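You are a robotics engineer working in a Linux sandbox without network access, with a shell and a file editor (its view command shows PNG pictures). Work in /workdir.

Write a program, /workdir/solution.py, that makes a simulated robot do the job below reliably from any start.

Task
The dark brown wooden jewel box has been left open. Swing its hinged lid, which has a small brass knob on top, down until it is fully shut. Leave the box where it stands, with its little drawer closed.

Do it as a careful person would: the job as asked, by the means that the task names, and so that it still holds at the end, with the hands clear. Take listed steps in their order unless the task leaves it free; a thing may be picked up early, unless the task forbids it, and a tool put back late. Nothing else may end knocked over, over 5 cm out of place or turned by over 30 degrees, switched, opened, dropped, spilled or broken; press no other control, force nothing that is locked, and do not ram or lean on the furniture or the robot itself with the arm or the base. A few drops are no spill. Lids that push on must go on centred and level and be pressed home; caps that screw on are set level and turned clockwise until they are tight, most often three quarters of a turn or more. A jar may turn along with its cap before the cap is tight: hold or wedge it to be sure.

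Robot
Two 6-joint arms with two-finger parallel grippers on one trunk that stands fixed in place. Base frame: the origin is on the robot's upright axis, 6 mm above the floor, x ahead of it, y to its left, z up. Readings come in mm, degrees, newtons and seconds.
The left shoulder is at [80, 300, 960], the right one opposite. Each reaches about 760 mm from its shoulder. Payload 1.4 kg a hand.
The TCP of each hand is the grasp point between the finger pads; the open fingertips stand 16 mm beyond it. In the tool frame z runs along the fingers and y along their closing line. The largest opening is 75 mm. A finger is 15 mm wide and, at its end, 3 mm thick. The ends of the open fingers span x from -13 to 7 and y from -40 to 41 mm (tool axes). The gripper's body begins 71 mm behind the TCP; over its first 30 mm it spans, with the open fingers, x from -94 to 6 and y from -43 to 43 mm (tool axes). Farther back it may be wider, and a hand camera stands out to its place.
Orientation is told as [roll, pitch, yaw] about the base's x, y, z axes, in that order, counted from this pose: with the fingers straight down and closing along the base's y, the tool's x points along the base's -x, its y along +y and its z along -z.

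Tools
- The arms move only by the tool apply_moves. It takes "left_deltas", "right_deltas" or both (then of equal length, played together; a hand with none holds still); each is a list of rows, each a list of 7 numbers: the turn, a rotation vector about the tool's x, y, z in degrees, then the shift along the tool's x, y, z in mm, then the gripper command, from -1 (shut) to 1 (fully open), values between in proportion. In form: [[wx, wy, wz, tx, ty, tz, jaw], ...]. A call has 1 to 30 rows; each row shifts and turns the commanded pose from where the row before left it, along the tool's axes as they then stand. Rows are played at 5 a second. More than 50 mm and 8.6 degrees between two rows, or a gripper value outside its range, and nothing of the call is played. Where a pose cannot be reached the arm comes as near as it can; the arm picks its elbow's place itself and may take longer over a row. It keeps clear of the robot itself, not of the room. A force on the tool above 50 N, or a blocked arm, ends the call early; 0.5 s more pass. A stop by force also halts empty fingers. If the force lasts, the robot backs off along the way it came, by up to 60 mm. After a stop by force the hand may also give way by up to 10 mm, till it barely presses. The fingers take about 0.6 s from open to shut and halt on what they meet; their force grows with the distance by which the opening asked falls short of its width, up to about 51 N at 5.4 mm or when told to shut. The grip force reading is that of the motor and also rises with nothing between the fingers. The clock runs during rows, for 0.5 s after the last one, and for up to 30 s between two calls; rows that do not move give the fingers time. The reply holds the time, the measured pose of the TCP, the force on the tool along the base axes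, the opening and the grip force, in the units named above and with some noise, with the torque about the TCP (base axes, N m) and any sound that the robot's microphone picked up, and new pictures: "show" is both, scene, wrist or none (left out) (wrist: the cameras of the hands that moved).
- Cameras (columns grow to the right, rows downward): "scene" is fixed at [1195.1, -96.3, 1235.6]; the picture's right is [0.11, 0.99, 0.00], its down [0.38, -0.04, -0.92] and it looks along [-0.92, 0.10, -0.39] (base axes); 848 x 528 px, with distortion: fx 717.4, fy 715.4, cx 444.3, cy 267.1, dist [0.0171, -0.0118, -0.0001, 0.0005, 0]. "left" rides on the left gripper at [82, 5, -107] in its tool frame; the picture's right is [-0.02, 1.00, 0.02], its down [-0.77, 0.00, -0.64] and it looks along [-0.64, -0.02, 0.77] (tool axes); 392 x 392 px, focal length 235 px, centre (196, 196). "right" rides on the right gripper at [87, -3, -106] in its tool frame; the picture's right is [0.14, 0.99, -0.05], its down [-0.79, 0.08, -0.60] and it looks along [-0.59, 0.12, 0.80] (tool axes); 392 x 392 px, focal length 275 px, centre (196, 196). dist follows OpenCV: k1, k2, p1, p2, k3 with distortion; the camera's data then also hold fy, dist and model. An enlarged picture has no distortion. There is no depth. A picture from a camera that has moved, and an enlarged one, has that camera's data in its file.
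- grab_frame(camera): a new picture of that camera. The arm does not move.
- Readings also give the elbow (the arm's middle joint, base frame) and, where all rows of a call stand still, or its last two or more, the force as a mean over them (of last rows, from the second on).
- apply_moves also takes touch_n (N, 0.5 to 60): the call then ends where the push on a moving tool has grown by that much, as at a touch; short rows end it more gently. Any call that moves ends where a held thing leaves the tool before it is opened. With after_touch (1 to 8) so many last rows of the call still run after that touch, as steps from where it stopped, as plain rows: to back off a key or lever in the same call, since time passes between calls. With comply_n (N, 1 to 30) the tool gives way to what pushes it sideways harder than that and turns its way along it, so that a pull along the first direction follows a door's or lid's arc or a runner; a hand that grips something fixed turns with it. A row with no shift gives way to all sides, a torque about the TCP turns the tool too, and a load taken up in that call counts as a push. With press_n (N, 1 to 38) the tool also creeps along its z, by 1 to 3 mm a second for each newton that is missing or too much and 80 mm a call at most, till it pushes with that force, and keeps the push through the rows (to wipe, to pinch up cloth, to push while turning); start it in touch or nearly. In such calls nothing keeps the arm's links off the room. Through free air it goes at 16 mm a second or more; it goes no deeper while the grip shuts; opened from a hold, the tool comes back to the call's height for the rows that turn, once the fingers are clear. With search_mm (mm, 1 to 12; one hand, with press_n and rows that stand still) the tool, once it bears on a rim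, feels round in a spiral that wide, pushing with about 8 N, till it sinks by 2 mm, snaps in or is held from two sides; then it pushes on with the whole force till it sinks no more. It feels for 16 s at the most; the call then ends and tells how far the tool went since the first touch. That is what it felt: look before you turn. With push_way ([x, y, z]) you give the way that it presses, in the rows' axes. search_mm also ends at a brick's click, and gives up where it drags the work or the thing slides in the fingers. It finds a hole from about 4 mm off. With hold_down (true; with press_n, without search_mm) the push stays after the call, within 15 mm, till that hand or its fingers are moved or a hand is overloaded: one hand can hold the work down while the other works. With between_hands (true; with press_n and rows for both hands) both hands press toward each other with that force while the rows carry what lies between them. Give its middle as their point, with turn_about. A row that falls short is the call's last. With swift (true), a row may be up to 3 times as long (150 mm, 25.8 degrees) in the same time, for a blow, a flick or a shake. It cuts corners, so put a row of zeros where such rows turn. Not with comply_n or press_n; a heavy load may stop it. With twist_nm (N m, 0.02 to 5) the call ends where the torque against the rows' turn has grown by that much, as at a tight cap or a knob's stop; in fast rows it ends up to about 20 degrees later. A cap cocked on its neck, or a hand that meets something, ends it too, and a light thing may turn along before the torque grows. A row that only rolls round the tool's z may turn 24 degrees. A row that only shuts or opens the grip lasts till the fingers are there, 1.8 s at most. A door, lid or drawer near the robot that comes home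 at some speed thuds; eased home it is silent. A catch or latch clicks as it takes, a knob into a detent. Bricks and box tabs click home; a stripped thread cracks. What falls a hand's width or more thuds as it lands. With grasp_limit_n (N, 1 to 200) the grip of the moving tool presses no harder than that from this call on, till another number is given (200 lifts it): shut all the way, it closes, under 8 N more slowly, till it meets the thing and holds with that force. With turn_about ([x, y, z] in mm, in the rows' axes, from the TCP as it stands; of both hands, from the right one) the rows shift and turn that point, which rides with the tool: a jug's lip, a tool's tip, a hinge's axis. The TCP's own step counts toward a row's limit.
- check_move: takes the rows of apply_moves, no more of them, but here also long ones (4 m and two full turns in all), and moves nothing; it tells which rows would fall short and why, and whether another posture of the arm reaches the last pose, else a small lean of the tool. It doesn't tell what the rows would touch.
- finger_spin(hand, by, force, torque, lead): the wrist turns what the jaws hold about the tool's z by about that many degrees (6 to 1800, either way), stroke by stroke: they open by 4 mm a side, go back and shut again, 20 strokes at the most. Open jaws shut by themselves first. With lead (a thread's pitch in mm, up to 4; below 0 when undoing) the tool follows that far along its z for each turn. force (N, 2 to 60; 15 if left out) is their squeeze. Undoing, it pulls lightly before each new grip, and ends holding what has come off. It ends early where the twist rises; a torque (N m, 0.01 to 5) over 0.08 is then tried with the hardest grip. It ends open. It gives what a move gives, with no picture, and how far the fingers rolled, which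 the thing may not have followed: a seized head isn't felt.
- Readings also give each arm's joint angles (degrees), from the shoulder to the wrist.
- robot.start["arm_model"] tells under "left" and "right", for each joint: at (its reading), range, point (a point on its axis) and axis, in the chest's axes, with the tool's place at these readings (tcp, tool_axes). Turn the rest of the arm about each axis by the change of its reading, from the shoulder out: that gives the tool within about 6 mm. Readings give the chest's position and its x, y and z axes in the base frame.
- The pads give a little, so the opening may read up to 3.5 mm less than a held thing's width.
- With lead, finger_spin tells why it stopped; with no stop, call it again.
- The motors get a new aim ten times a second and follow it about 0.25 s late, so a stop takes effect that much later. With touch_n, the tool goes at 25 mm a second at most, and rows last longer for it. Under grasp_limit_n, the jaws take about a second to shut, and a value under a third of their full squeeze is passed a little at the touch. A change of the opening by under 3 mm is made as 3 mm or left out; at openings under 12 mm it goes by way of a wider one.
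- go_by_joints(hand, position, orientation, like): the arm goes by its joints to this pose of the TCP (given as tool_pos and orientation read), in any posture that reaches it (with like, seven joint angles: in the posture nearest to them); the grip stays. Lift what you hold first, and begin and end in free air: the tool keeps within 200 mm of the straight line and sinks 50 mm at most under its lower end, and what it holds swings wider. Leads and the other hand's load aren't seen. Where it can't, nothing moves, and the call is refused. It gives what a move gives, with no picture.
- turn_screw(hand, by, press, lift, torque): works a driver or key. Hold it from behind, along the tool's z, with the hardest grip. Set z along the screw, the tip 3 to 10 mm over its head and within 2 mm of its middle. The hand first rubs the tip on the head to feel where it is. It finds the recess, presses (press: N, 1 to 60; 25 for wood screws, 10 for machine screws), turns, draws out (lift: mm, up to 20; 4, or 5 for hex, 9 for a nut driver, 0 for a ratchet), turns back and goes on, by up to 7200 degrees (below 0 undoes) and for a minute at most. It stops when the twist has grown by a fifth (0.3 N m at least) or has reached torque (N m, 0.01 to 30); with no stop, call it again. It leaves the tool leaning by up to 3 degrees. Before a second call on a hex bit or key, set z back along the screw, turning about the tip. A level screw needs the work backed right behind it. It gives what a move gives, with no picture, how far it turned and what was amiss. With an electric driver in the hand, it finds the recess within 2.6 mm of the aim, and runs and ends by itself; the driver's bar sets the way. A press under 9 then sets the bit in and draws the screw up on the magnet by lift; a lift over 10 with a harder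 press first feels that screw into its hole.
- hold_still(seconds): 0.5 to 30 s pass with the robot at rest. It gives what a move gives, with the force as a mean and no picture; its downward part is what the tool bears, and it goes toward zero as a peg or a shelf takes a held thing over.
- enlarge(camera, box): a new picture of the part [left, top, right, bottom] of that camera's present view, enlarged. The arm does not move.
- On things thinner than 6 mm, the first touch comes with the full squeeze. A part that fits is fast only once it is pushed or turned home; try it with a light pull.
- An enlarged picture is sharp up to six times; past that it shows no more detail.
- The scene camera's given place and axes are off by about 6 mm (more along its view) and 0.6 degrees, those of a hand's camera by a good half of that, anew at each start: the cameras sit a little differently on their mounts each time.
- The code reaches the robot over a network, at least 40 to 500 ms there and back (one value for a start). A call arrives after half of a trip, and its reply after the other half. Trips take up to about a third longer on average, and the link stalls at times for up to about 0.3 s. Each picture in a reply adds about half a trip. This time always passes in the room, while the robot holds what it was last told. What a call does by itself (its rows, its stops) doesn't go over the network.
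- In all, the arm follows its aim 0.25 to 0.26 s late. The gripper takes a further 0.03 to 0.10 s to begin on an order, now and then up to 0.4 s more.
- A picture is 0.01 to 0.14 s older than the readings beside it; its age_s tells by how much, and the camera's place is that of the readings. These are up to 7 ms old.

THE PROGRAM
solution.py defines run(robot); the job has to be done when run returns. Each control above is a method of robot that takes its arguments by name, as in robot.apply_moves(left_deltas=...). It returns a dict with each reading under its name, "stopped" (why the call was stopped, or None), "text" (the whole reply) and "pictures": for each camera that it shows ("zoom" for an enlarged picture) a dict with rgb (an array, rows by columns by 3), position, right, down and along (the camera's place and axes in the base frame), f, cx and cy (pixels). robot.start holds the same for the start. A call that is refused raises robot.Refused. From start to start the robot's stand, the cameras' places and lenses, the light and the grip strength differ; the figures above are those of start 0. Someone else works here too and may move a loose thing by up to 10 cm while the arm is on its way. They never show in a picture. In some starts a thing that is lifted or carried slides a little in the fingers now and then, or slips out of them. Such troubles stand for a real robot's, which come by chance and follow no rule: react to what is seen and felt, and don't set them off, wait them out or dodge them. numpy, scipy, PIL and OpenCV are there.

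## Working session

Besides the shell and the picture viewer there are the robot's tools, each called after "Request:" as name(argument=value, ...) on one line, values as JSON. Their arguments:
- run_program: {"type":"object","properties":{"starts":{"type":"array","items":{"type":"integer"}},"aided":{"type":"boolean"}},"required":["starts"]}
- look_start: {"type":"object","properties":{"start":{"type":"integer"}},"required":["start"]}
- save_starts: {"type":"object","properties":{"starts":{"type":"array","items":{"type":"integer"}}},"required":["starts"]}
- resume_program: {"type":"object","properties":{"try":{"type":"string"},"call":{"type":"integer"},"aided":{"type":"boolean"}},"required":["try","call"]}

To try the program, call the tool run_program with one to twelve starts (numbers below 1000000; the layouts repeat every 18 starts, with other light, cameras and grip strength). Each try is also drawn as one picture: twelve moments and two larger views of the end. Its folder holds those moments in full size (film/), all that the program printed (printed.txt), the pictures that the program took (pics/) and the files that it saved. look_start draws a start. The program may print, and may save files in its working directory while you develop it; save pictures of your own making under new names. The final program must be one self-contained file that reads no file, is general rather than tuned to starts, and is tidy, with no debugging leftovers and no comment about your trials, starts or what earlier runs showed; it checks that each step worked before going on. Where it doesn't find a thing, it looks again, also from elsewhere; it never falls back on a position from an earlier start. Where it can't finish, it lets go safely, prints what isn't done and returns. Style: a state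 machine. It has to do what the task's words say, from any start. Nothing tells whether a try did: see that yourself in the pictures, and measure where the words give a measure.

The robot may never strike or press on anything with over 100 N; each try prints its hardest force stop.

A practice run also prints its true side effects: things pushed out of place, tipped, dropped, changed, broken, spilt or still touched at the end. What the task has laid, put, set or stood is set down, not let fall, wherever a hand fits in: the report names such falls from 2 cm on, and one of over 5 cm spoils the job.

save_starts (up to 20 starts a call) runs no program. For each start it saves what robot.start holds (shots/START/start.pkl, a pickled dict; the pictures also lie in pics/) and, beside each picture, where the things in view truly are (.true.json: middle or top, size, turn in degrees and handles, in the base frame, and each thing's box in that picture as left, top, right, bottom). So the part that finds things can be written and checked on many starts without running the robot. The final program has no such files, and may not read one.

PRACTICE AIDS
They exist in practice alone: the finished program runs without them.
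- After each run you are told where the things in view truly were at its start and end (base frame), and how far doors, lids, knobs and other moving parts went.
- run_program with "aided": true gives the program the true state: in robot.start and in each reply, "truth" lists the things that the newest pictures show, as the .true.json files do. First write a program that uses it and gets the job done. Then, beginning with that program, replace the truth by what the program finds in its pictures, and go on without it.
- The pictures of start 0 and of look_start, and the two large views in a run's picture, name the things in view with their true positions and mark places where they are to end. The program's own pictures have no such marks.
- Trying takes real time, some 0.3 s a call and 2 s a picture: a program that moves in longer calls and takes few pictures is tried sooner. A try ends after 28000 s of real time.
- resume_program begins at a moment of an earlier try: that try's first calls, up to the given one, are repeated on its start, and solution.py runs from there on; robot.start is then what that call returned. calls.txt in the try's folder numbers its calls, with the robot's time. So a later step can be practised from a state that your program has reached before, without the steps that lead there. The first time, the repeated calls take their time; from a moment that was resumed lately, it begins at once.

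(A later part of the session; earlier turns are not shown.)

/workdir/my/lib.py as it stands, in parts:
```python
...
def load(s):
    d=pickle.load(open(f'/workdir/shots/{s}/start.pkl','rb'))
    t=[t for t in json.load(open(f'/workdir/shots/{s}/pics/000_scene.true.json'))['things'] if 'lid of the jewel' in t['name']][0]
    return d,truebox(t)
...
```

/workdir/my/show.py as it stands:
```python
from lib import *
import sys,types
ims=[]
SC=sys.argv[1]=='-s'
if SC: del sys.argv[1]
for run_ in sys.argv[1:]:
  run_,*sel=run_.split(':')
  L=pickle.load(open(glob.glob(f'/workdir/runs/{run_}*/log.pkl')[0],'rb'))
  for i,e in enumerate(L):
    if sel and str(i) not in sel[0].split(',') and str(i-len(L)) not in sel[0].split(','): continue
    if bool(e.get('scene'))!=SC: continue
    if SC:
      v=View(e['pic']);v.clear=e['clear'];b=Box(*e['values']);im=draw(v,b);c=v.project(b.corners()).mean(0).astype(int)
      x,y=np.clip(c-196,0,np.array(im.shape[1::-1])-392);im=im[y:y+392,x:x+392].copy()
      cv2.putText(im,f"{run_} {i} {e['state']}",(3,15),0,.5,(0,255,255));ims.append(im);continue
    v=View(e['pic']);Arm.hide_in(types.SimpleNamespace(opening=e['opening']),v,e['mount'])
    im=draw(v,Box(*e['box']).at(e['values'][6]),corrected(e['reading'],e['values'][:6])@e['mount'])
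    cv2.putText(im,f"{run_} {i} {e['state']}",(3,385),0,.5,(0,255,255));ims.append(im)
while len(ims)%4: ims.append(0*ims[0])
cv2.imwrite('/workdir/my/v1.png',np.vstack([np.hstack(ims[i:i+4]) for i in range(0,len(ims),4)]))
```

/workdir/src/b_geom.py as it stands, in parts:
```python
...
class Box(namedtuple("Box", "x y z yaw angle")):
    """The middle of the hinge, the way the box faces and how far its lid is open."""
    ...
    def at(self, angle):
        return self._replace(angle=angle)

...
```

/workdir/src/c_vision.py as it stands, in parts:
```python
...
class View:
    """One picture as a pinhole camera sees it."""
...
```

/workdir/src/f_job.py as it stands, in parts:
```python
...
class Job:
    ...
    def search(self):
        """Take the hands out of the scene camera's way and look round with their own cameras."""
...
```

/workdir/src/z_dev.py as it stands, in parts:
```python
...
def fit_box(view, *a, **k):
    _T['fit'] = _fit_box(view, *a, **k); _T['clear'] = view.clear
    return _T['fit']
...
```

Request:
run_program(starts=[14,5,1,10,41], aided=true)

```text
start 14: the program ran to its end; ended at 66 s after 40 calls; force stops 0; side effects: none; picture: runs/013_start14/film.png
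truly, at the start (base frame, mm): lid of the jewel box middle [673.0, -23.0, 899.0], turned to 76.8 degrees (shut 0.0, open 100.0); large pearl bead middle [413.0, 341.0, 767.0], turned 40.0 degrees; large pearl bead middle [431.0, 333.0, 767.0], turned 78.0 degrees; large pearl bead middle [425.0, 343.0, 767.0], turned 152.0 degrees; large pearl bead middle [406.0, 350.0, 767.0], turned 78.0 degrees; large pearl bead middle [417.0, 352.0, 767.0], turned -61.0 degrees; pearl dish middle [424.0, 348.0, 770.0], turned -33.0 degrees; large pearl bead middle [410.0, 362.0, 767.0], turned 4.0 degrees; large pearl bead middle [429.0, 354.0, 767.0], turned -97.0 degrees; large pearl bead middle [422.0, 363.0, 767.0], turned 40.0 degrees; large pearl bead middle [441.0, 354.0, 767.0], turned -134.0 degrees; large pearl bead middle [415.0, 373.0, 767.0], turned 115.0 degrees; large pearl bead middle [434.0, 365.0, 767.0], turned 4.0 degrees; large pearl bead middle [427.0, 374.0, 767.0], turned -171.0 degrees; tare key of the scale middle [346.0, 430.0, 777.0], slid to -0.0 (shut 0.0, open 2.0); sorting dish middle [514.0, 446.0, 770.0], turned -39.0 degrees
truly, at the end (base frame, mm): lid of the jewel box middle [714.0, -55.0, 849.0], turned to -0.0 degrees (shut 0.0, open 100.0); large pearl bead middle [413.0, 341.0, 767.0], turned 40.0 degrees; large pearl bead middle [431.0, 333.0, 767.0], turned 78.0 degrees; large pearl bead middle [425.0, 343.0, 767.0], turned 152.0 degrees; large pearl bead middle [406.0, 350.0, 767.0], turned 78.0 degrees; large pearl bead middle [417.0, 352.0, 767.0], turned -61.0 degrees; pearl dish middle [424.0, 348.0, 770.0], turned -33.0 degrees; large pearl bead middle [410.0, 362.0, 767.0], turned 4.0 degrees; large pearl bead middle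 [429.0, 354.0, 767.0], turned -97.0 degrees; large pearl bead middle [422.0, 363.0, 767.0], turned 40.0 degrees; large pearl bead middle [441.0, 354.0, 767.0], turned -134.0 degrees; large pearl bead middle [415.0, 373.0, 767.0], turned 115.0 degrees; large pearl bead middle [434.0, 365.0, 767.0], turned 4.0 degrees; large pearl bead middle [427.0, 374.0, 767.0], turned -171.0 degrees; tare key of the scale middle [346.0, 430.0, 777.0], slid to -0.0 (shut 0.0, open 2.0); sorting dish middle [514.0, 446.0, 770.0], turned -39.0 degrees
truly, parts that move: lid of the jewel box turns from 0 (shut) to 100 (open) degrees: 76.8 at the start, -0 to 76.8 on the way, -0 at the end; tare key of the scale slides from 0 (shut) to 2 (open) mm: -0 at the start, -0 to -0 on the way, -0 at the end

start 5: the program ran to its end; ended at 56 s after 39 calls; force stops 0; side effects: none; picture: runs/013_start5/film.png
truly, at the start (base frame, mm): lid of the jewel box middle [695.0, 36.0, 883.0], turned to 77.6 degrees (shut 0.0, open 100.0); large pearl bead middle [424.0, 387.0, 751.0], turned 62.0 degrees; large pearl bead middle [414.0, 393.0, 751.0], turned 99.0 degrees; large pearl bead middle [444.0, 386.0, 751.0], turned 99.0 degrees; large pearl bead middle [434.0, 393.0, 751.0], turned 173.0 degrees; large pearl bead middle [424.0, 399.0, 751.0], turned -39.0 degrees; large pearl bead middle [414.0, 405.0, 751.0], turned 25.0 degrees; pearl dish middle [432.0, 398.0, 753.0], turned -12.0 degrees; large pearl bead middle [435.0, 405.0, 751.0], turned -76.0 degrees; large pearl bead middle [425.0, 411.0, 751.0], turned 62.0 degrees; large pearl bead middle [414.0, 417.0, 751.0], turned 136.0 degrees; large pearl bead middle [446.0, 409.0, 751.0], turned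 -113.0 degrees; large pearl bead middle [435.0, 417.0, 751.0], turned 25.0 degrees; large pearl bead middle [425.0, 423.0, 751.0], turned -150.0 degrees; bead scale middle [353.0, 533.0, 752.0], turned -42.0 degrees; sorting dish middle [566.0, 482.0, 753.0], turned -66.0 degrees
truly, at the end (base frame, mm): lid of the jewel box middle [723.0, 7.0, 833.0], turned to -0.0 degrees (shut 0.0, open 100.0); jewel box middle [722.0, 8.0, 784.0], turned 48.0 degrees; drawer of the jewel box middle [734.0, -3.0, 760.0], slid to 0.0 (shut 0.0, open 70.0); pearl bead middle [718.0, 233.0, 745.0], turned 71.0 degrees; crystal bead middle [726.0, 232.0, 745.0], turned 103.0 degrees; pearl bead middle [734.0, 235.0, 745.0], turned 118.0 degrees; oval bead middle [770.0, 209.0, 747.0], turned 45.0 degrees; flower pendant middle [782.0, 189.0, 746.0], turned -42.0 degrees; faceted bead middle [764.0, 218.0, 746.0], turned 31.0 degrees; speckled bead middle [742.0, 239.0, 746.0], turned 93.0 degrees; faceted bead middle [758.0, 226.0, 747.0], turned 36.0 degrees; faceted bead middle [670.0, 305.0, 747.0], turned -15.0 degrees; bead tray middle [684.0, 299.0, 749.0], turned -25.0 degrees; speckled bead middle [860.0, 56.0, 747.0], turned 106.0 degrees; faceted bead middle [861.0, 74.0, 747.0], turned 32.0 degrees; pearl bead middle [867.0, 42.0, 747.0], turned -69.0 degrees
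truly, parts that move: lid of the jewel box turns from 0 (shut) to 100 (open) degrees: 77.6 at the start, 0 to 77.6 on the way, -0 at the end; drawer of the jewel box slides from 0 (shut) to 70 (open) mm: 0 at the start, 0 to 0 on the way, 0 at the end

start 1: the program ran to its end; ended at 82 s after 41 calls; force stops 0; side effects: none; picture: runs/013_start1/film.png
truly, at the start (base frame, mm): lid of the jewel box middle [688.0, 111.0, 896.0], turned to 87.7 degrees (shut 0.0, open 100.0); large pearl bead middle [450.0, 455.0, 765.0], turned 32.0 degrees; large pearl bead middle [453.0, 467.0, 765.0], turned 106.0 degrees; large pearl bead middle [472.0, 463.0, 765.0], turned 180.0 degrees; large pearl bead middle [443.0, 474.0, 765.0], turned -5.0 degrees; pearl dish middle [456.0, 471.0, 767.0], turned -79.0 degrees; large pearl bead middle [464.0, 471.0, 765.0], turned -143.0 degrees; large pearl bead middle [454.0, 478.0, 765.0], turned -106.0 degrees; large pearl bead middle [475.0, 475.0, 765.0], turned -42.0 degrees; large pearl bead middle [445.0, 486.0, 765.0], turned 32.0 degrees; large pearl bead middle [465.0, 483.0, 765.0], turned -5.0 degrees; large pearl bead middle [456.0, 490.0, 765.0], turned -42.0 degrees; large pearl bead middle [477.0, 487.0, 765.0], turned 143.0 degrees; large pearl bead middle [467.0, 495.0, 765.0], turned 69.0 degrees; tare key of the scale middle [331.0, 527.0, 774.0], slid to -0.0 (shut 0.0, open 2.0); faceted bead middle [632.0, 355.0, 761.0], turned 0.0 degrees
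truly, at the end (base frame, mm): lid of the jewel box middle [736.0, 73.0, 846.0], turned to -0.0 degrees (shut 0.0, open 100.0); jewel box middle [736.0, 73.0, 797.0], turned 51.0 degrees; beading line middle [684.0, 290.0, 757.0]; crystal bead middle [703.0, 306.0, 759.0], turned -120.0 degrees; pearl bead middle [710.0, 302.0, 759.0], turned 74.0 degrees; crystal bead middle [718.0, 302.0, 759.0], turned 105.0 degrees; speckled bead middle [689.0, 332.0, 761.0], turned -122.0 degrees; pearl bead middle [726.0, 305.0, 759.0], turned 121.0 degrees; faceted bead middle [632.0, 355.0, 761.0], turned 0.0 degrees; oval bead middle [763.0, 280.0, 760.0], turned 47.0 degrees; flower pendant middle [776.0, 261.0, 759.0], turned -39.0 degrees; speckled bead middle [735.0, 309.0, 759.0], turned 96.0 degrees; faceted bead middle [756.0, 290.0, 760.0], turned 33.0 degrees; faceted bead middle [751.0, 297.0, 760.0], turned 38.0 degrees; speckled bead middle [744.0, 305.0, 759.0], turned 51.0 degrees; small crystal bead middle [655.0, 361.0, 758.0], turned 1.0 degrees
truly, parts that move: lid of the jewel box turns from 0 (shut) to 100 (open) degrees: 87.7 at the start, -0 to 87.7 on the way, -0 at the end; tare key of the scale slides from 0 (shut) to 2 (open) mm: -0 at the start, -0 to -0 on the way, -0 at the end

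start 10: the program ran to its end; ended at 63 s after 38 calls; force stops 0; side effects: none; picture: runs/013_start10/film.png
truly, at the start (base frame, mm): lid of the jewel box middle [667.0, -14.0, 882.0], turned to 72.7 degrees (shut 0.0, open 100.0); large pearl bead middle [444.0, 342.0, 752.0], turned -131.0 degrees; large pearl bead middle [440.0, 367.0, 752.0], turned 103.0 degrees; large pearl bead middle [474.0, 336.0, 752.0], turned -149.0 degrees; tare key of the scale middle [382.0, 471.0, 761.0], slid to -0.0 (shut 0.0, open 2.0); large pearl bead middle [457.0, 388.0, 752.0], turned 70.0 degrees; large pearl bead middle [470.0, 363.0, 752.0], turned -85.0 degrees; large pearl bead middle [481.0, 325.0, 752.0], turned -38.0 degrees; pearl dish middle [476.0, 358.0, 754.0], turned -49.0 degrees; large pearl bead middle [483.0, 362.0, 752.0], turned -110.0 degrees; large pearl bead middle [480.0, 379.0, 752.0], turned 10.0 degrees; large pearl bead middle [474.0, 394.0, 752.0], turned 114.0 degrees; large pearl bead middle [501.0, 357.0, 752.0], turned -134.0 degrees; large pearl bead middle [490.0, 391.0, 752.0], turned 159.0 degrees; large pearl bead middle [502.0, 379.0, 752.0], turned -81.0 degrees; power key of the scale middle [335.0, 526.0, 761.0], slid to -0.0 (shut 0.0, open 2.0)
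truly, at the end (base frame, mm): lid of the jewel box middle [696.0, -49.0, 833.0], turned to -0.0 degrees (shut 0.0, open 100.0); jewel box middle [695.0, -48.0, 784.0], turned 41.0 degrees; drawer of the jewel box middle [706.0, -60.0, 761.0], slid to 0.0 (shut 0.0, open 70.0); large pearl bead middle [444.0, 342.0, 752.0], turned -131.0 degrees; large pearl bead middle [440.0, 367.0, 752.0], turned 103.0 degrees; large pearl bead middle [474.0, 336.0, 752.0], turned -149.0 degrees; tare key of the scale middle [382.0, 471.0, 761.0], slid to -0.0 (shut 0.0, open 2.0); large pearl bead middle [457.0, 388.0, 752.0], turned 70.0 degrees; large pearl bead middle [470.0, 363.0, 752.0], turned -85.0 degrees; large pearl bead middle [481.0, 325.0, 752.0], turned -38.0 degrees; pearl dish middle [476.0, 358.0, 754.0], turned -49.0 degrees; large pearl bead middle [483.0, 362.0, 752.0], turned -110.0 degrees; large pearl bead middle [480.0, 379.0, 752.0], turned 10.0 degrees; large pearl bead middle [474.0, 394.0, 752.0], turned 114.0 degrees; large pearl bead middle [501.0, 357.0, 752.0], turned -134.0 degrees; large pearl bead middle [490.0, 391.0, 752.0], turned 159.0 degrees
truly, parts that move: lid of the jewel box turns from 0 (shut) to 100 (open) degrees: 72.7 at the start, -0 to 72.7 on the way, -0 at the end; tare key of the scale slides from 0 (shut) to 2 (open) mm: -0 at the start, -0 to -0 on the way, -0 at the end; power key of the scale slides from 0 (shut) to 2 (open) mm: -0 at the start, -0 to -0 on the way, -0 at the end; drawer of the jewel box slides from 0 (shut) to 70 (open) mm: 0 at the start, 0 to 0 on the way, 0 at the end

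start 41: the program ran to its end; ended at 72 s after 40 calls; force stops 0; side effects: none; picture: runs/013_start41/film.png
truly, at the start (base frame, mm): lid of the jewel box middle [695.0, 36.0, 883.0], turned to 77.6 degrees (shut 0.0, open 100.0); large pearl bead middle [414.0, 393.0, 751.0], turned 99.0 degrees; large pearl bead middle [424.0, 387.0, 751.0], turned 62.0 degrees; large pearl bead middle [414.0, 405.0, 751.0], turned 25.0 degrees; large pearl bead middle [434.0, 393.0, 751.0], turned 173.0 degrees; large pearl bead middle [444.0, 386.0, 751.0], turned 99.0 degrees; pearl dish middle [432.0, 398.0, 753.0], turned -12.0 degrees; large pearl bead middle [414.0, 417.0, 751.0], turned 136.0 degrees
truly, at the end (base frame, mm): lid of the jewel box middle [732.0, 3.0, 833.0], turned to -0.0 degrees (shut 0.0, open 100.0); jewel box middle [731.0, 3.0, 784.0], turned 48.0 degrees; drawer of the jewel box middle [743.0, -7.0, 760.0], slid to 0.0 (shut 0.0, open 70.0); pearl bead middle [871.0, 76.0, 747.0], turned 69.0 degrees; speckled bead middle [882.0, 56.0, 747.0], turned 69.0 degrees; flower pendant middle [782.0, 189.0, 746.0], turned -42.0 degrees; pearl bead middle [881.0, 74.0, 747.0], turned 42.0 degrees; bead box middle [892.0, 55.0, 755.0], turned -42.0 degrees; beading line middle [690.0, 241.0, 744.0]; pearl bead middle [890.0, 62.0, 747.0], turned 106.0 degrees; oval bead middle [770.0, 209.0, 747.0], turned 45.0 degrees; faceted bead middle [764.0, 218.0, 746.0], turned 31.0 degrees; faceted bead middle [758.0, 226.0, 747.0], turned 36.0 degrees; speckled bead middle [752.0, 234.0, 746.0], turned 48.0 degrees; leaf of the tweezers middle [930.0, -32.0, 746.0], turned to -0.0 degrees (shut 0.0, open 5.0); tweezers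 middle [938.0, -32.0, 746.0], turned 39.0 degrees
truly, parts that move: lid of the jewel box turns from 0 (shut) to 100 (open) degrees: 77.6 at the start, -0 to 77.6 on the way, -0 at the end; drawer of the jewel box slides from 0 (shut) to 70 (open) mm: 0 at the start, 0 to 0 on the way, 0 at the end; leaf of the tweezers turns from 0 (shut) to 5 (open) degrees: -0 at the start, -0 to -0 on the way, -0 at the end
```

```bash
cd /workdir && cat > my/sum.py <<'EOF'
import sys,glob,re,numpy as np
for pat in sys.argv[1:]:
  for d in sorted(glob.glob(f'/workdir/runs/{pat}*')):
    L=[l.rstrip() for l in open(d+'/printed.txt') if l.strip()]
    arr=lambda s:np.array(s.split(),float)
    st=[l.split()[0] for l in L if re.match(r'[A-Z]{3,} ',l)]
    tr=[arr(m.group(1)) for l in L if (m:=re.search(r'true \[([^\]]*)\]',l))]
    o=d.split('/')[-1]+' '+' '.join(s[:4].lower() for s in st[2:])
    sw=[l for l in L if l.startswith('SWING')]
    if sw: o+='\n   '+' '.join(sw[0].split(']',1)[1].split())
    for k in ('sight','watch'):
        o+=f'\n   {k} '+' '.join(f'{float(m.group(1))*100:.0f}/{m.group(2)}' for l in L if l.startswith('  '+k) and (m:=re.search(r'share (\S+) n (\d+)',l)))
    o+='\n  '
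    if tr:
        tr=np.array(tr);o+=f' maxshift {np.linalg.norm(tr[:,:3],axis=1).max():.0f} end {tr[-1]}'
        j=[l for l in L if l.startswith('  jaws 0')]
        if j: o+=f' angle {tr[0,4]}->{j[0].split()[-1]} grip {j[0].split()[2:4]}'
    ck=[i for i,l in enumerate(L) if l.startswith('CHECK')]
    if ck: o+=' seen '+L[ck[-1]+1].split(']')[0].split()[-1]
    o+=' | '+' | '.join(l.strip() for l in L if re.match(r'  (HEARD|STOPPED|NOTE)|Not done|The lid',l))
    print(o)
EOF
python3 my/sum.py 013
```

```text
013_start1 appr aim pinc swin with chec
   left [ 0. 18.6 18. 90. 86.3] [-0. -0. 8.1] True
   sight 99/144 99/85 100/79 99/69 99/69 91/209
   watch 97/261 97/250 97/256 94/250 93/211 93/195 90/180 70/111 75/106 66/89 96/78 98/97
   maxshift 1 end [ 1. -1.  0.  0. -0.] angle 87.7->87.7] grip ['13.6', '6.8'] seen -1.5 | The lid is shut.
013_start10 appr aim pinc swin with chec
   right [ 0. 69.5 30. 35. 72.1] [-1.2 -0. 7.7] True
   sight 100/121 94/75 89/89 90/102 87/105 85/198
   watch 87/307 89/298 89/268 91/280 93/272 96/242 90/192 82/144 100/141 100/140 99/171
   maxshift 2 end [-1.  0.  0.  0. -0.] angle 72.7->72.7] grip ['13.7', '6.9'] seen -4.1 | HEARD thud | The lid is shut.
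013_start14 appr aim pinc swin with chec
   right [ 0. 62.6 30. 40. 77.1] [-0.5 -0. 8.5] True
   sight 99/144 92/71 91/87 94/101 96/109 98/135
   watch 96/229 94/214 95/224 82/165 83/181 82/141 82/91 72/80 100/56 100/54 99/80
   maxshift 5 end [ 5.   1.   0.   1.2 -0. ] angle 76.8->76.3] grip ['13.6', '5.9'] seen 0.2 | The lid is shut.
013_start41 appr aim pinc swin with chec
   right [ 0. 62.4 15. 40. 77.9] [ 1.4 -0. 8.7] True
   sight 98/119 94/63 96/72 91/75 91/75 98/125
   watch 99/284 99/255 99/259 99/227 100/252 96/218 83/141 76/117 100/91 100/91 100/126
   maxshift 1 end [ 0.  0.  0.  0. -0.] angle 77.6->77.6] grip ['13.7', '7.5'] seen -0. | HEARD thud | The lid is shut.
013_start5 appr aim pinc swin with chec
   left [ 0. 16.5 15. 90. 77.3] [-0. -0. 8.2] True
   sight 100/158 98/85 100/80 97/71 97/69 99/248
   watch 99/398 98/384 98/386 98/326 97/300 93/274 77/223 80/219 100/187 100/188 100/210
   maxshift 11 end [-9.  5.  0.  0. -0.] angle 77.6->77.6] grip ['13.5', '7.1'] seen -0.9 | HEARD thud | The lid is shut.
```

```bash
cd /workdir && for s in 5 10; do grep -v '^$' runs/013_start$s/printed.txt | sed -n '/^SWING/,$p' | cut -c1-200 | tr -s ' '; done; cd my; python3 show.py 013_start5:-2 013_start10:-2 013_start1:-2 013_start41:-2
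```

```text
SWING [676.5 49.3 823.9 -41. 76.4] left [ 0. 16.5 15. 90. 77.3] [-0. -0. 8.2] True
 watch [-0.1 0. -0. 0. 77.3] exp 76.2 share 0.98 n 384 true [ 0. 0. 0. 0. 77.6] knob-held [-1.6 1.2 -0.1]
 move t=26.0 n=9 left-over [-0.1 -0.1 -0.1 0.2 0.1 0.3] F [-11.5, 5.3, 1.3] op 13.5 true [ 0. 0. 0. 0. 64.]
 watch [-0.5 0.4 -0.2 -0. 58.8] exp 64.5 share 0.98 n 386 true [ 0. 0. 0. 0. 64.] knob-held [ 6.8 -5.8 -2.9]
 move t=28.8 n=9 left-over [-0.3 0.3 -0. -0.3 0.3 0. ] F [-7.6, 3.6, 0.8] op 13.5 true [ 0. 0. 0. 0. 51.9]
 watch [-0.4 0.5 -0.5 -0.1 47.3] exp 50.6 share 0.98 n 326 true [ 0. 0. 0. 0. 51.9] knob-held [ 3.9 -2.8 -3.2]
 move t=31.6 n=9 left-over [ 0. 0.1 -0. 0.6 0.2 0.3] F [-8.8, 4.1, 0.7] op 13.5 true [ 0. 0. 0. 0. 39.5]
 watch [-0.6 0.6 -0.7 -0.1 39.1] exp 37.6 share 0.97 n 300 true [ 0. 0. 0. 0. 39.5] knob-held [-2.2 2. 0.5]
 move t=34.4 n=9 left-over [ 0.2 -0.3 0. -5.9 -1.1 2.8] F [-3.1, 2.5, -0.4] op 13.5 true [-3. 2. 0. 0. 18.]
 watch [-3.2 2.4 -0.8 -0.5 17.9] exp 23.0 share 0.93 n 274 true [-3. 2. 0. 0. 18.] knob-held [ 4.4 -4.2 -4.2]
 move t=37.4 n=9 left-over [ 0.3 -0.7 -0. -5.6 0.6 8.4] F [6.3, -2.9, -0.3] op 13.8 true [-8. 4. 0. -0.4 8. ]
 watch [-9.1 5.3 -0.7 -0.7 8.5] exp 10.3 share 0.77 n 223 true [-8. 4. 0. -0.4 8.1] knob-held [ 0.2 0.3 -0.6]
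 move t=40.2 n=8 left-over [ 0.1 -0.4 0.1 -5.3 0.5 10.1] F [3.1, -0.6, 0.1] op 13.5 true [-9. 4. 0. -0.8 6. ]
 watch [-10.2 5.3 -0.7 -0.9 5.9] exp 6.3 share 0.80 n 219 true [-9. 4. 0. -0.8 6. ] knob-held [-0.1 -0.4 -0.2]
 HEARD thud
 move t=43.0 n=8 left-over [-0.1 0.1 0. -9. 0.4 9.6] F [8.5, -3.7, -0.6] op 13.8 true [-10. 5. 0. -0.8 0.4]
 watch [-11.7 6.4 -0.6 -0.8 0.7] exp 0.8 share 1.00 n 187 true [-10. 5. 0. -0.8 0. ] knob-held [-0.6 0.2 0.2]
 move t=45.7 n=8 left-over [-0. 0.3 0.1 -4.4 -0.3 12.5] F [4.1, -1.7, -1.1] op 13.5 true [-9. 5. 0. 0. 0.3]
 watch [-10.8 6.1 -0.6 -0.4 0.8] exp 0.5 share 1.00 n 188 true [-9. 5. 0. 0. 0.3] knob-held [ 0.7 -0.1 0.4]
 move t=48.4 n=8 left-over [ 0.1 1.5 0.1 4.1 -0.9 17.1] F [1.8, 0.4, 0.1] op 13.5 true [-9. 5. 0. 0. 2.9]
WITHDRAW [676.5 49.3 823.9 -41. 0. ]
 jaws 36.0 35.6 0.0 true [-9. 5. 0. 0. -0.]
 move t=52.1 n=7 left-over [ 0. 1.2 -0.2 1.7 0.4 1.1] F [2.9, -1.0, -2.0] op 35.6 true [-9. 5. 0. 0. -0.]
 move t=55.3 n=12 left-over [-0.2 0.1 0. -0.2 2.8 -0.6] F [-0.3, -0.2, -1.7] op 35.6 true [-9. 5. 0. 0. -0.]
CHECK [676.5 49.3 823.9 -41. 0. ]
 sight [-2.4 -1.6 0.3 -8.1 -3.1 3.4 -0.9] share 0.99 n 248 knob in tool [-58.3 -4.1 212.6]
The lid is shut.
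 watch [-9.9 5.1 -0. -0.3 -0.4] exp -0.9 share 1.00 n 210 true [-9. 5. 0. 0. -0.] knob-held [ 150.6 -70.7 -115.8]
SWING [655.5 2.8 835.9 -50.2 72.4] right [ 0. 69.5 30. 35. 72.1] [-1.2 -0. 7.7] True
 watch [ 0.1 0.1 -0. -0. 72. ] exp 72.4 share 0.89 n 298 true [ 0. 1. 0. 0. 72.7] knob-held [ 0.2 -0.6 0.2]
 move t=30.2 n=9 left-over [-0.4 0.3 -0.2 -0.2 1.2 -0.1] F [2.8, 1.6, -2.1] op 13.7 true [ 0. 1. 0. 0. 61.2]
 watch [ 0.3 0. -0.1 -0.1 60.4] exp 60.1 share 0.89 n 268 true [ 0. 1. 0. 0. 61.2] knob-held [ 0.2 0.9 -1. ]
 move t=33.5 n=9 left-over [-0.3 -0. -0.1 -1.2 1.3 -1. ] F [-0.8, 0.4, -2.4] op 13.7 true [-1. 0. 0. 0. 46.6]
 watch [ 0.2 0.1 -0.2 -0.3 45.8] exp 45.9 share 0.91 n 280 true [-1. 0. 0. 0. 46.6] knob-held [-0. 0.4 -1.1]
 move t=36.5 n=8 left-over [-0.3 -0.4 0. -1.4 1. -0.4] F [-2.4, -1.0, -0.4] op 13.7 true [-1. 0. 0. 0. 34.9]
 watch [-0.5 -0.3 -0.3 0.1 34.4] exp 34.1 share 0.93 n 272 true [-1. 0. 0. 0. 34.9] knob-held [-0.4 0.8 -0.2]
 move t=39.5 n=8 left-over [-0.2 -0.2 -0. -1.7 0.1 0. ] F [-3.4, -1.3, 0.5] op 13.7 true [-1. 0. 0. 0. 23.]
 watch [-0.6 -0.1 -0.4 -0.1 22.5] exp 22.2 share 0.96 n 242 true [-1. 0. 0. 0. 23.] knob-held [-0. 0.3 0.4]
 move t=42.5 n=8 left-over [ 0.1 -0.4 -0.3 -3. 0.4 -1. ] F [-8.5, -1.7, 0.2] op 13.7 true [-2. 0. 0. 0. 9.7]
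 watch [-1.4 0. -0.5 -0.2 8.9] exp 9.3 share 0.90 n 192 true [-2. 0. 0. 0. 9.7] knob-held [-0.6 -0.2 -0.7]
 move t=45.4 n=8 left-over [-0.3 -0.6 0. -3.5 0.3 -0.4] F [-8.5, -2.9, 0.5] op 13.7 true [-2. 0. 0. 0. 6.2]
 watch [-1.8 0.1 -0.6 -0.1 5.2] exp 5.4 share 0.82 n 144 true [-2. 0. 0. 0. 6.2] knob-held [-0.2 0.3 -0.5]
 move t=48.5 n=8 left-over [ 0. -0.4 0.1 -3.3 -0.4 0.1] F [-9.1, -2.4, 0.1] op 13.7 true [-2. 0. 0. 0. 3.5]
 watch [-2.1 0.1 -0.6 -0.1 2.5] exp 2.6 share 1.00 n 141 true [-2. 0. 0. 0. 3.5] knob-held [-0.2 -0.2 -0.2]
 HEARD thud
 move t=51.4 n=8 left-over [ 0.1 -0.8 0.2 -3.7 0.4 -0.3] F [-0.6, 0.1, 1.1] op 13.7 true [-2. 0. 0. 0. -0.]
 watch [-1.9 0.1 -0.7 -0. -1. ] exp -1.0 share 1.00 n 140 true [-2. 0. 0. 0. -0.] knob-held [-0.1 0.4 -0.2]
 move t=54.4 n=8 left-over [ 0.4 -0.1 0.1 0.4 -0.6 1.3] F [-5.8, -2.1, 1.2] op 13.7 true [-1. 0. 0. 0. -0.]
WITHDRAW [655.5 2.8 835.9 -50.2 0. ]
 jaws 36.0 35.5 0.0 true [-1. 0. 0. 0. -0.]
 move t=59.1 n=7 left-over [-0.1 -0.3 -0.4 -2. 2.5 -1.2] F [-0.9, -0.3, -2.6] op 35.5 true [-1. 0. 0. 0. -0.]
 move t=61.9 n=9 left-over [-0.2 -0.2 0.3 -2.7 0.6 -0.1] F [8.4, 2.1, 1.5] op 35.5 true [-1. 0. 0. 0. -0.]
CHECK [655.5 2.8 835.9 -50.2 0. ]
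 sight [ 9.3 -0.5 3.5 9. -18.1 -9.9 -4.1] share 0.85 n 198 knob in tool [-49.9 -29.5 185. ]
The lid is shut.
 watch [-0.7 -0.4 -0.1 0.2 -1.2] exp -4.1 share 0.99 n 171 true [-1. 0. 0. 0. -0.] knob-held [147. 53. -95.3]
```

View /workdir/my/v1.png

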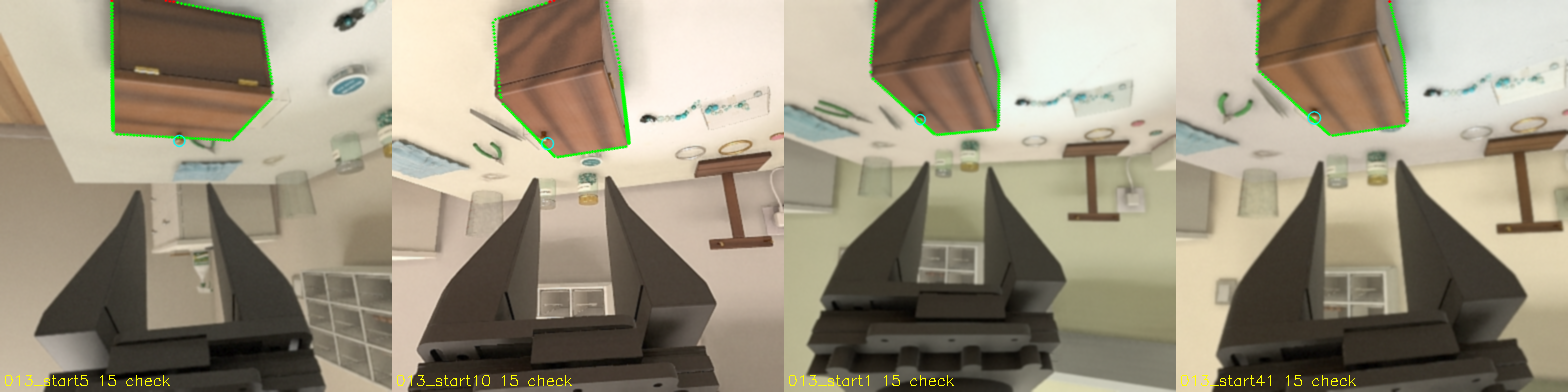

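View /workdir/runs/013_start41/film.png

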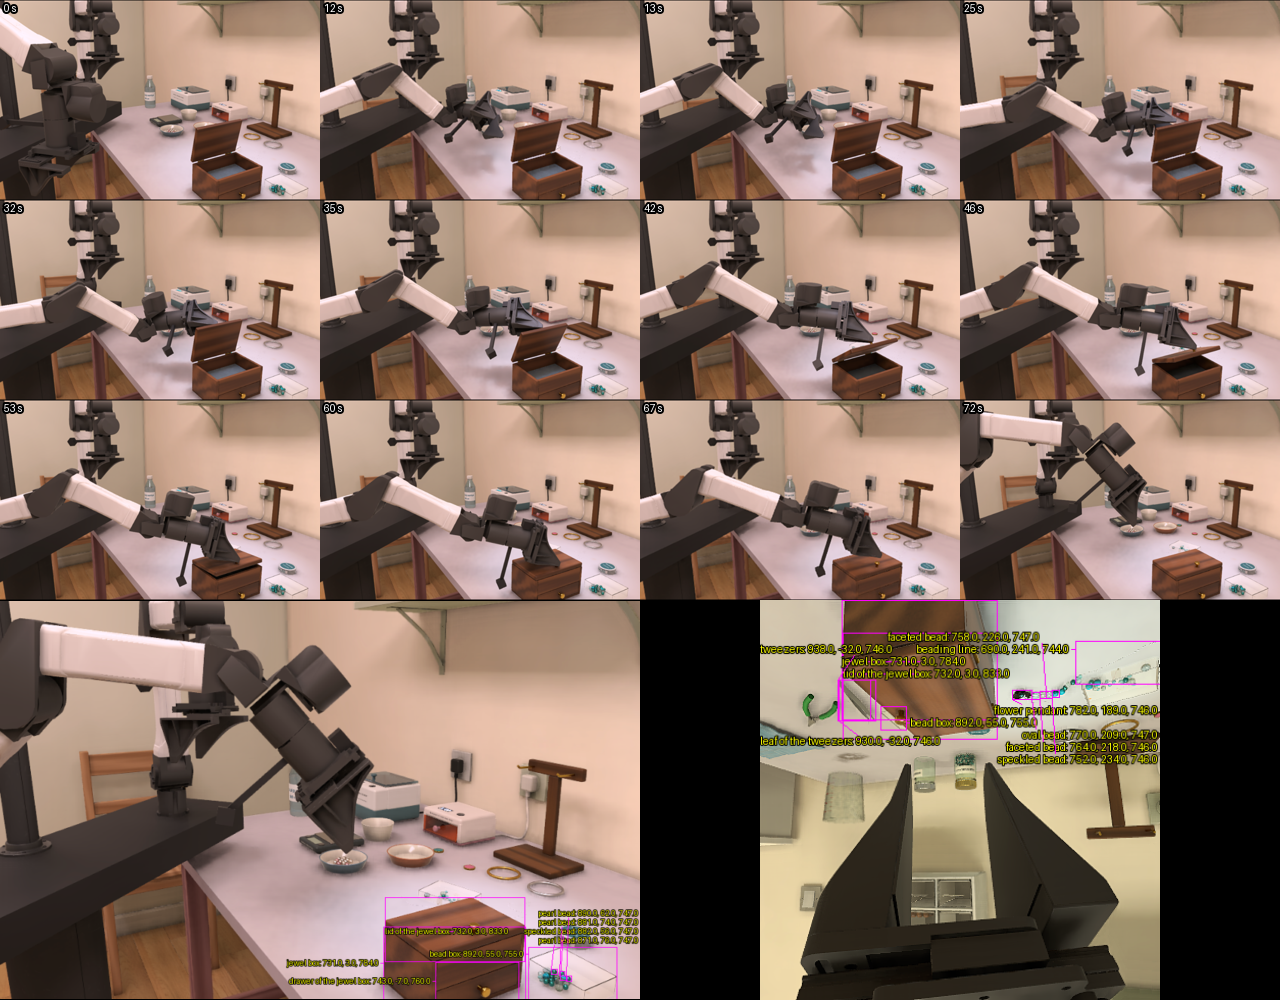

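```bash
cd /workdir/my && cat > t_watch.py <<'EOF'
from lib import *
import sys,time
SP=(6,6,.3,3,3)
def A(v,b): return fit_box(v,b,(8,5,3,3),SP)
def B(v,b): return fit_box(v,b,(4,3,3),SP)
def C(v,b):
    fits=[fit_box(v,b,r,SP) for r in ((3,3,2.5),(10,6,3,2.5))]
    return max(fits,key=lambda f:f.share+.006*f.values[4])
def D(v,b):
    box = Box(*fit_box(v, b, (12, 8, 5, 3),SP).values)
    fits = [fit_box(v, box.at(box.angle + more), (3, 3, 2.5),SP) for more in (0, 3, 5, 7, 9)]
    return max(fits, key=lambda fit: fit.share + 0.006 * Box(*fit.values).angle)
for pat in sys.argv[1:]:
  for f in sorted(glob.glob(f'/workdir/runs/{pat}*/log.pkl')):
    L=[e for e in pickle.load(open(f,'rb')) if e.get('scene') and e['d'] is not None]
    print(f.split('/')[-2],np.array([e['d'][4] for e in L]))
    V=[]
    for e in L:
        v=View(e['pic']);v.clear=e['clear'];V.append(v)
    for g in (A,B,C,D):
        t0=time.time();R=[g(v,Box(*e['box'])) for v,e in zip(V,L)]
        print('  ',g.__name__,np.array([r.values[4]-e['d'][4] for r,e in zip(R,L)]),'min share %.2f'%min(r.share for r in R),'dt %.2f'%((time.time()-t0)/len(L)))
EOF
OMP_NUM_THREADS=1 python3 t_watch.py 012 013; python3 show.py -s 013_start5:7,8,10,11,12,13 013_start1/:13,15
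```

```text
012_start0 [80.  79.9 67.3 54.7 40.9 27.7 14.2  8.   2.8  0.  -0. ]
   A [ 0.   0.2  0.1  0.1  0.1  0.1  0.3  0.2 -0.4 -0.4 -0.4] min share 0.88 dt 0.04
   B [ 0.   0.2  0.1  0.1  0.1  0.1  0.3  0.2 -0.4 -0.4 -0.4] min share 0.88 dt 0.03
   C [ 0.   0.2  0.1  0.1  0.2  0.   0.3  0.2 -0.4 -0.4 -0.4] min share 0.89 dt 0.06
   D [ 0.   0.2  0.2  0.3  0.2  0.   0.3  0.2 -0.4 -0.4 -0.2] min share 0.88 dt 0.18
013_start1 [87.7 87.7 74.4 61.  47.3 35.8 23.8 11.3  6.5  3.9  0.8 -0. ]
   A [ 0.3  0.3  0.2  0.3  0.2  0.   0.6  0.2  0.2  0.2  0.5 -0.1] min share 0.66 dt 0.04
   B [ 0.3  0.3  0.2  0.3  0.2  0.   0.6  0.2  0.2  0.2  0.5 -0.1] min share 0.66 dt 0.03
   C [ 0.3  0.3  0.1  0.2  0.2  0.   0.6  0.2  0.2  0.2  0.4 -0.2] min share 0.66 dt 0.07
   D [0.4 0.5 0.1 0.3 0.2 0.  0.7 0.2 0.2 0.2 0.9 0.2] min share 0.66 dt 0.18
013_start10 [72.7 72.7 61.2 46.6 34.9 23.   9.7  6.2  3.5 -0.  -0. ]
   A [-0.8 -0.7 -0.8 -0.8 -0.5 -0.5 -0.8 -1.  -1.  -1.  -1.2] min share 0.82 dt 0.04
   B [-0.8 -0.7 -0.8 -0.8 -0.5 -0.5 -0.9 -1.  -1.  -1.  -1.2] min share 0.82 dt 0.03
   C [-0.8 -0.7 -0.8 -0.9 -0.5 -0.6 -0.9 -1.  -1.  -1.  -1.1] min share 0.82 dt 0.06
   D [-0.8 -0.7 -0.8 -0.8 -0.4 -0.5 -0.8 -1.  -0.9 -0.9 -0.8] min share 0.82 dt 0.17
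013_start14 [76.8 76.3 64.4 49.9 36.  24.   9.9  6.6  3.5  0.1 -0. ]
   A [-0.   0.5  0.   0.1  0.   0.2  0.2  0.1 -0.5 -0.5 -0.8] min share 0.72 dt 0.04
   B [-0.   0.5  0.   0.1  0.   0.2  0.2  0.2 -0.5 -0.5 -0.8] min share 0.78 dt 0.03
   C [-0.   0.5 -0.   0.1  0.1  0.2  0.2  0.2 -0.5 -0.5 -0.8] min share 0.78 dt 0.07
   D [ 0.3  0.5 -0.   0.1  0.2  0.2  0.2  0.2 -0.3 -0.2 -0.5] min share 0.72 dt 0.18
013_start41 [77.6 77.6 64.9 51.  36.5 24.4  8.9  5.6  2.1 -0.  -0. ]
   A [ 0.3  0.2  0.2  0.3  0.2  0.5  0.1  0.  -0.4 -0.4 -0.3] min share 0.76 dt 0.04
   B [ 0.3  0.2  0.2  0.3  0.2  0.5  0.1  0.  -0.4 -0.4 -0.3] min share 0.76 dt 0.03
   C [ 0.3  0.2  0.1  0.3  0.2  0.5  0.1 -0.  -0.4 -0.4 -0.3] min share 0.76 dt 0.07
   D [ 0.4  0.3  0.2  0.4  0.2  0.6  0.1  0.  -0.3 -0.4 -0.1] min share 0.77 dt 0.18
013_start5 [77.6 77.6 64.  51.9 39.5 18.   8.1  6.   0.   0.3 -0. ]
   A [-0.3 -0.3 -5.2 -4.6 -0.4 -0.1  0.4 -0.1  0.7  0.5 -0.4] min share 0.77 dt 0.04
   B [-0.3 -0.3 -0.1 -0.2 -0.4  4.6  0.4 -0.1  0.7  0.5 -0.3] min share 0.76 dt 0.03
   C [-0.3 -0.3 -0.2 -0.2 -0.4 -0.1  0.3 -0.1  0.7  0.4 -0.4] min share 0.77 dt 0.07
   D [-0.2 -0.2 -0.1 -0.1 -0.3 -0.1  0.3 -0.1  1.3  1.1  0.5] min share 0.78 dt 0.19Traceback (most recent call last):
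  File "/workdir/my/show.py", line 8, in <module>
    L=pickle.load(open(glob.glob(f'/workdir/runs/{run_}*/log.pkl')[0],'rb'))
                       ~~~~~~~~~~~~~~~~~~~~~~~~~~~~~~~~~~~~~~~~~~~^^^
IndexError: list index out of range
```

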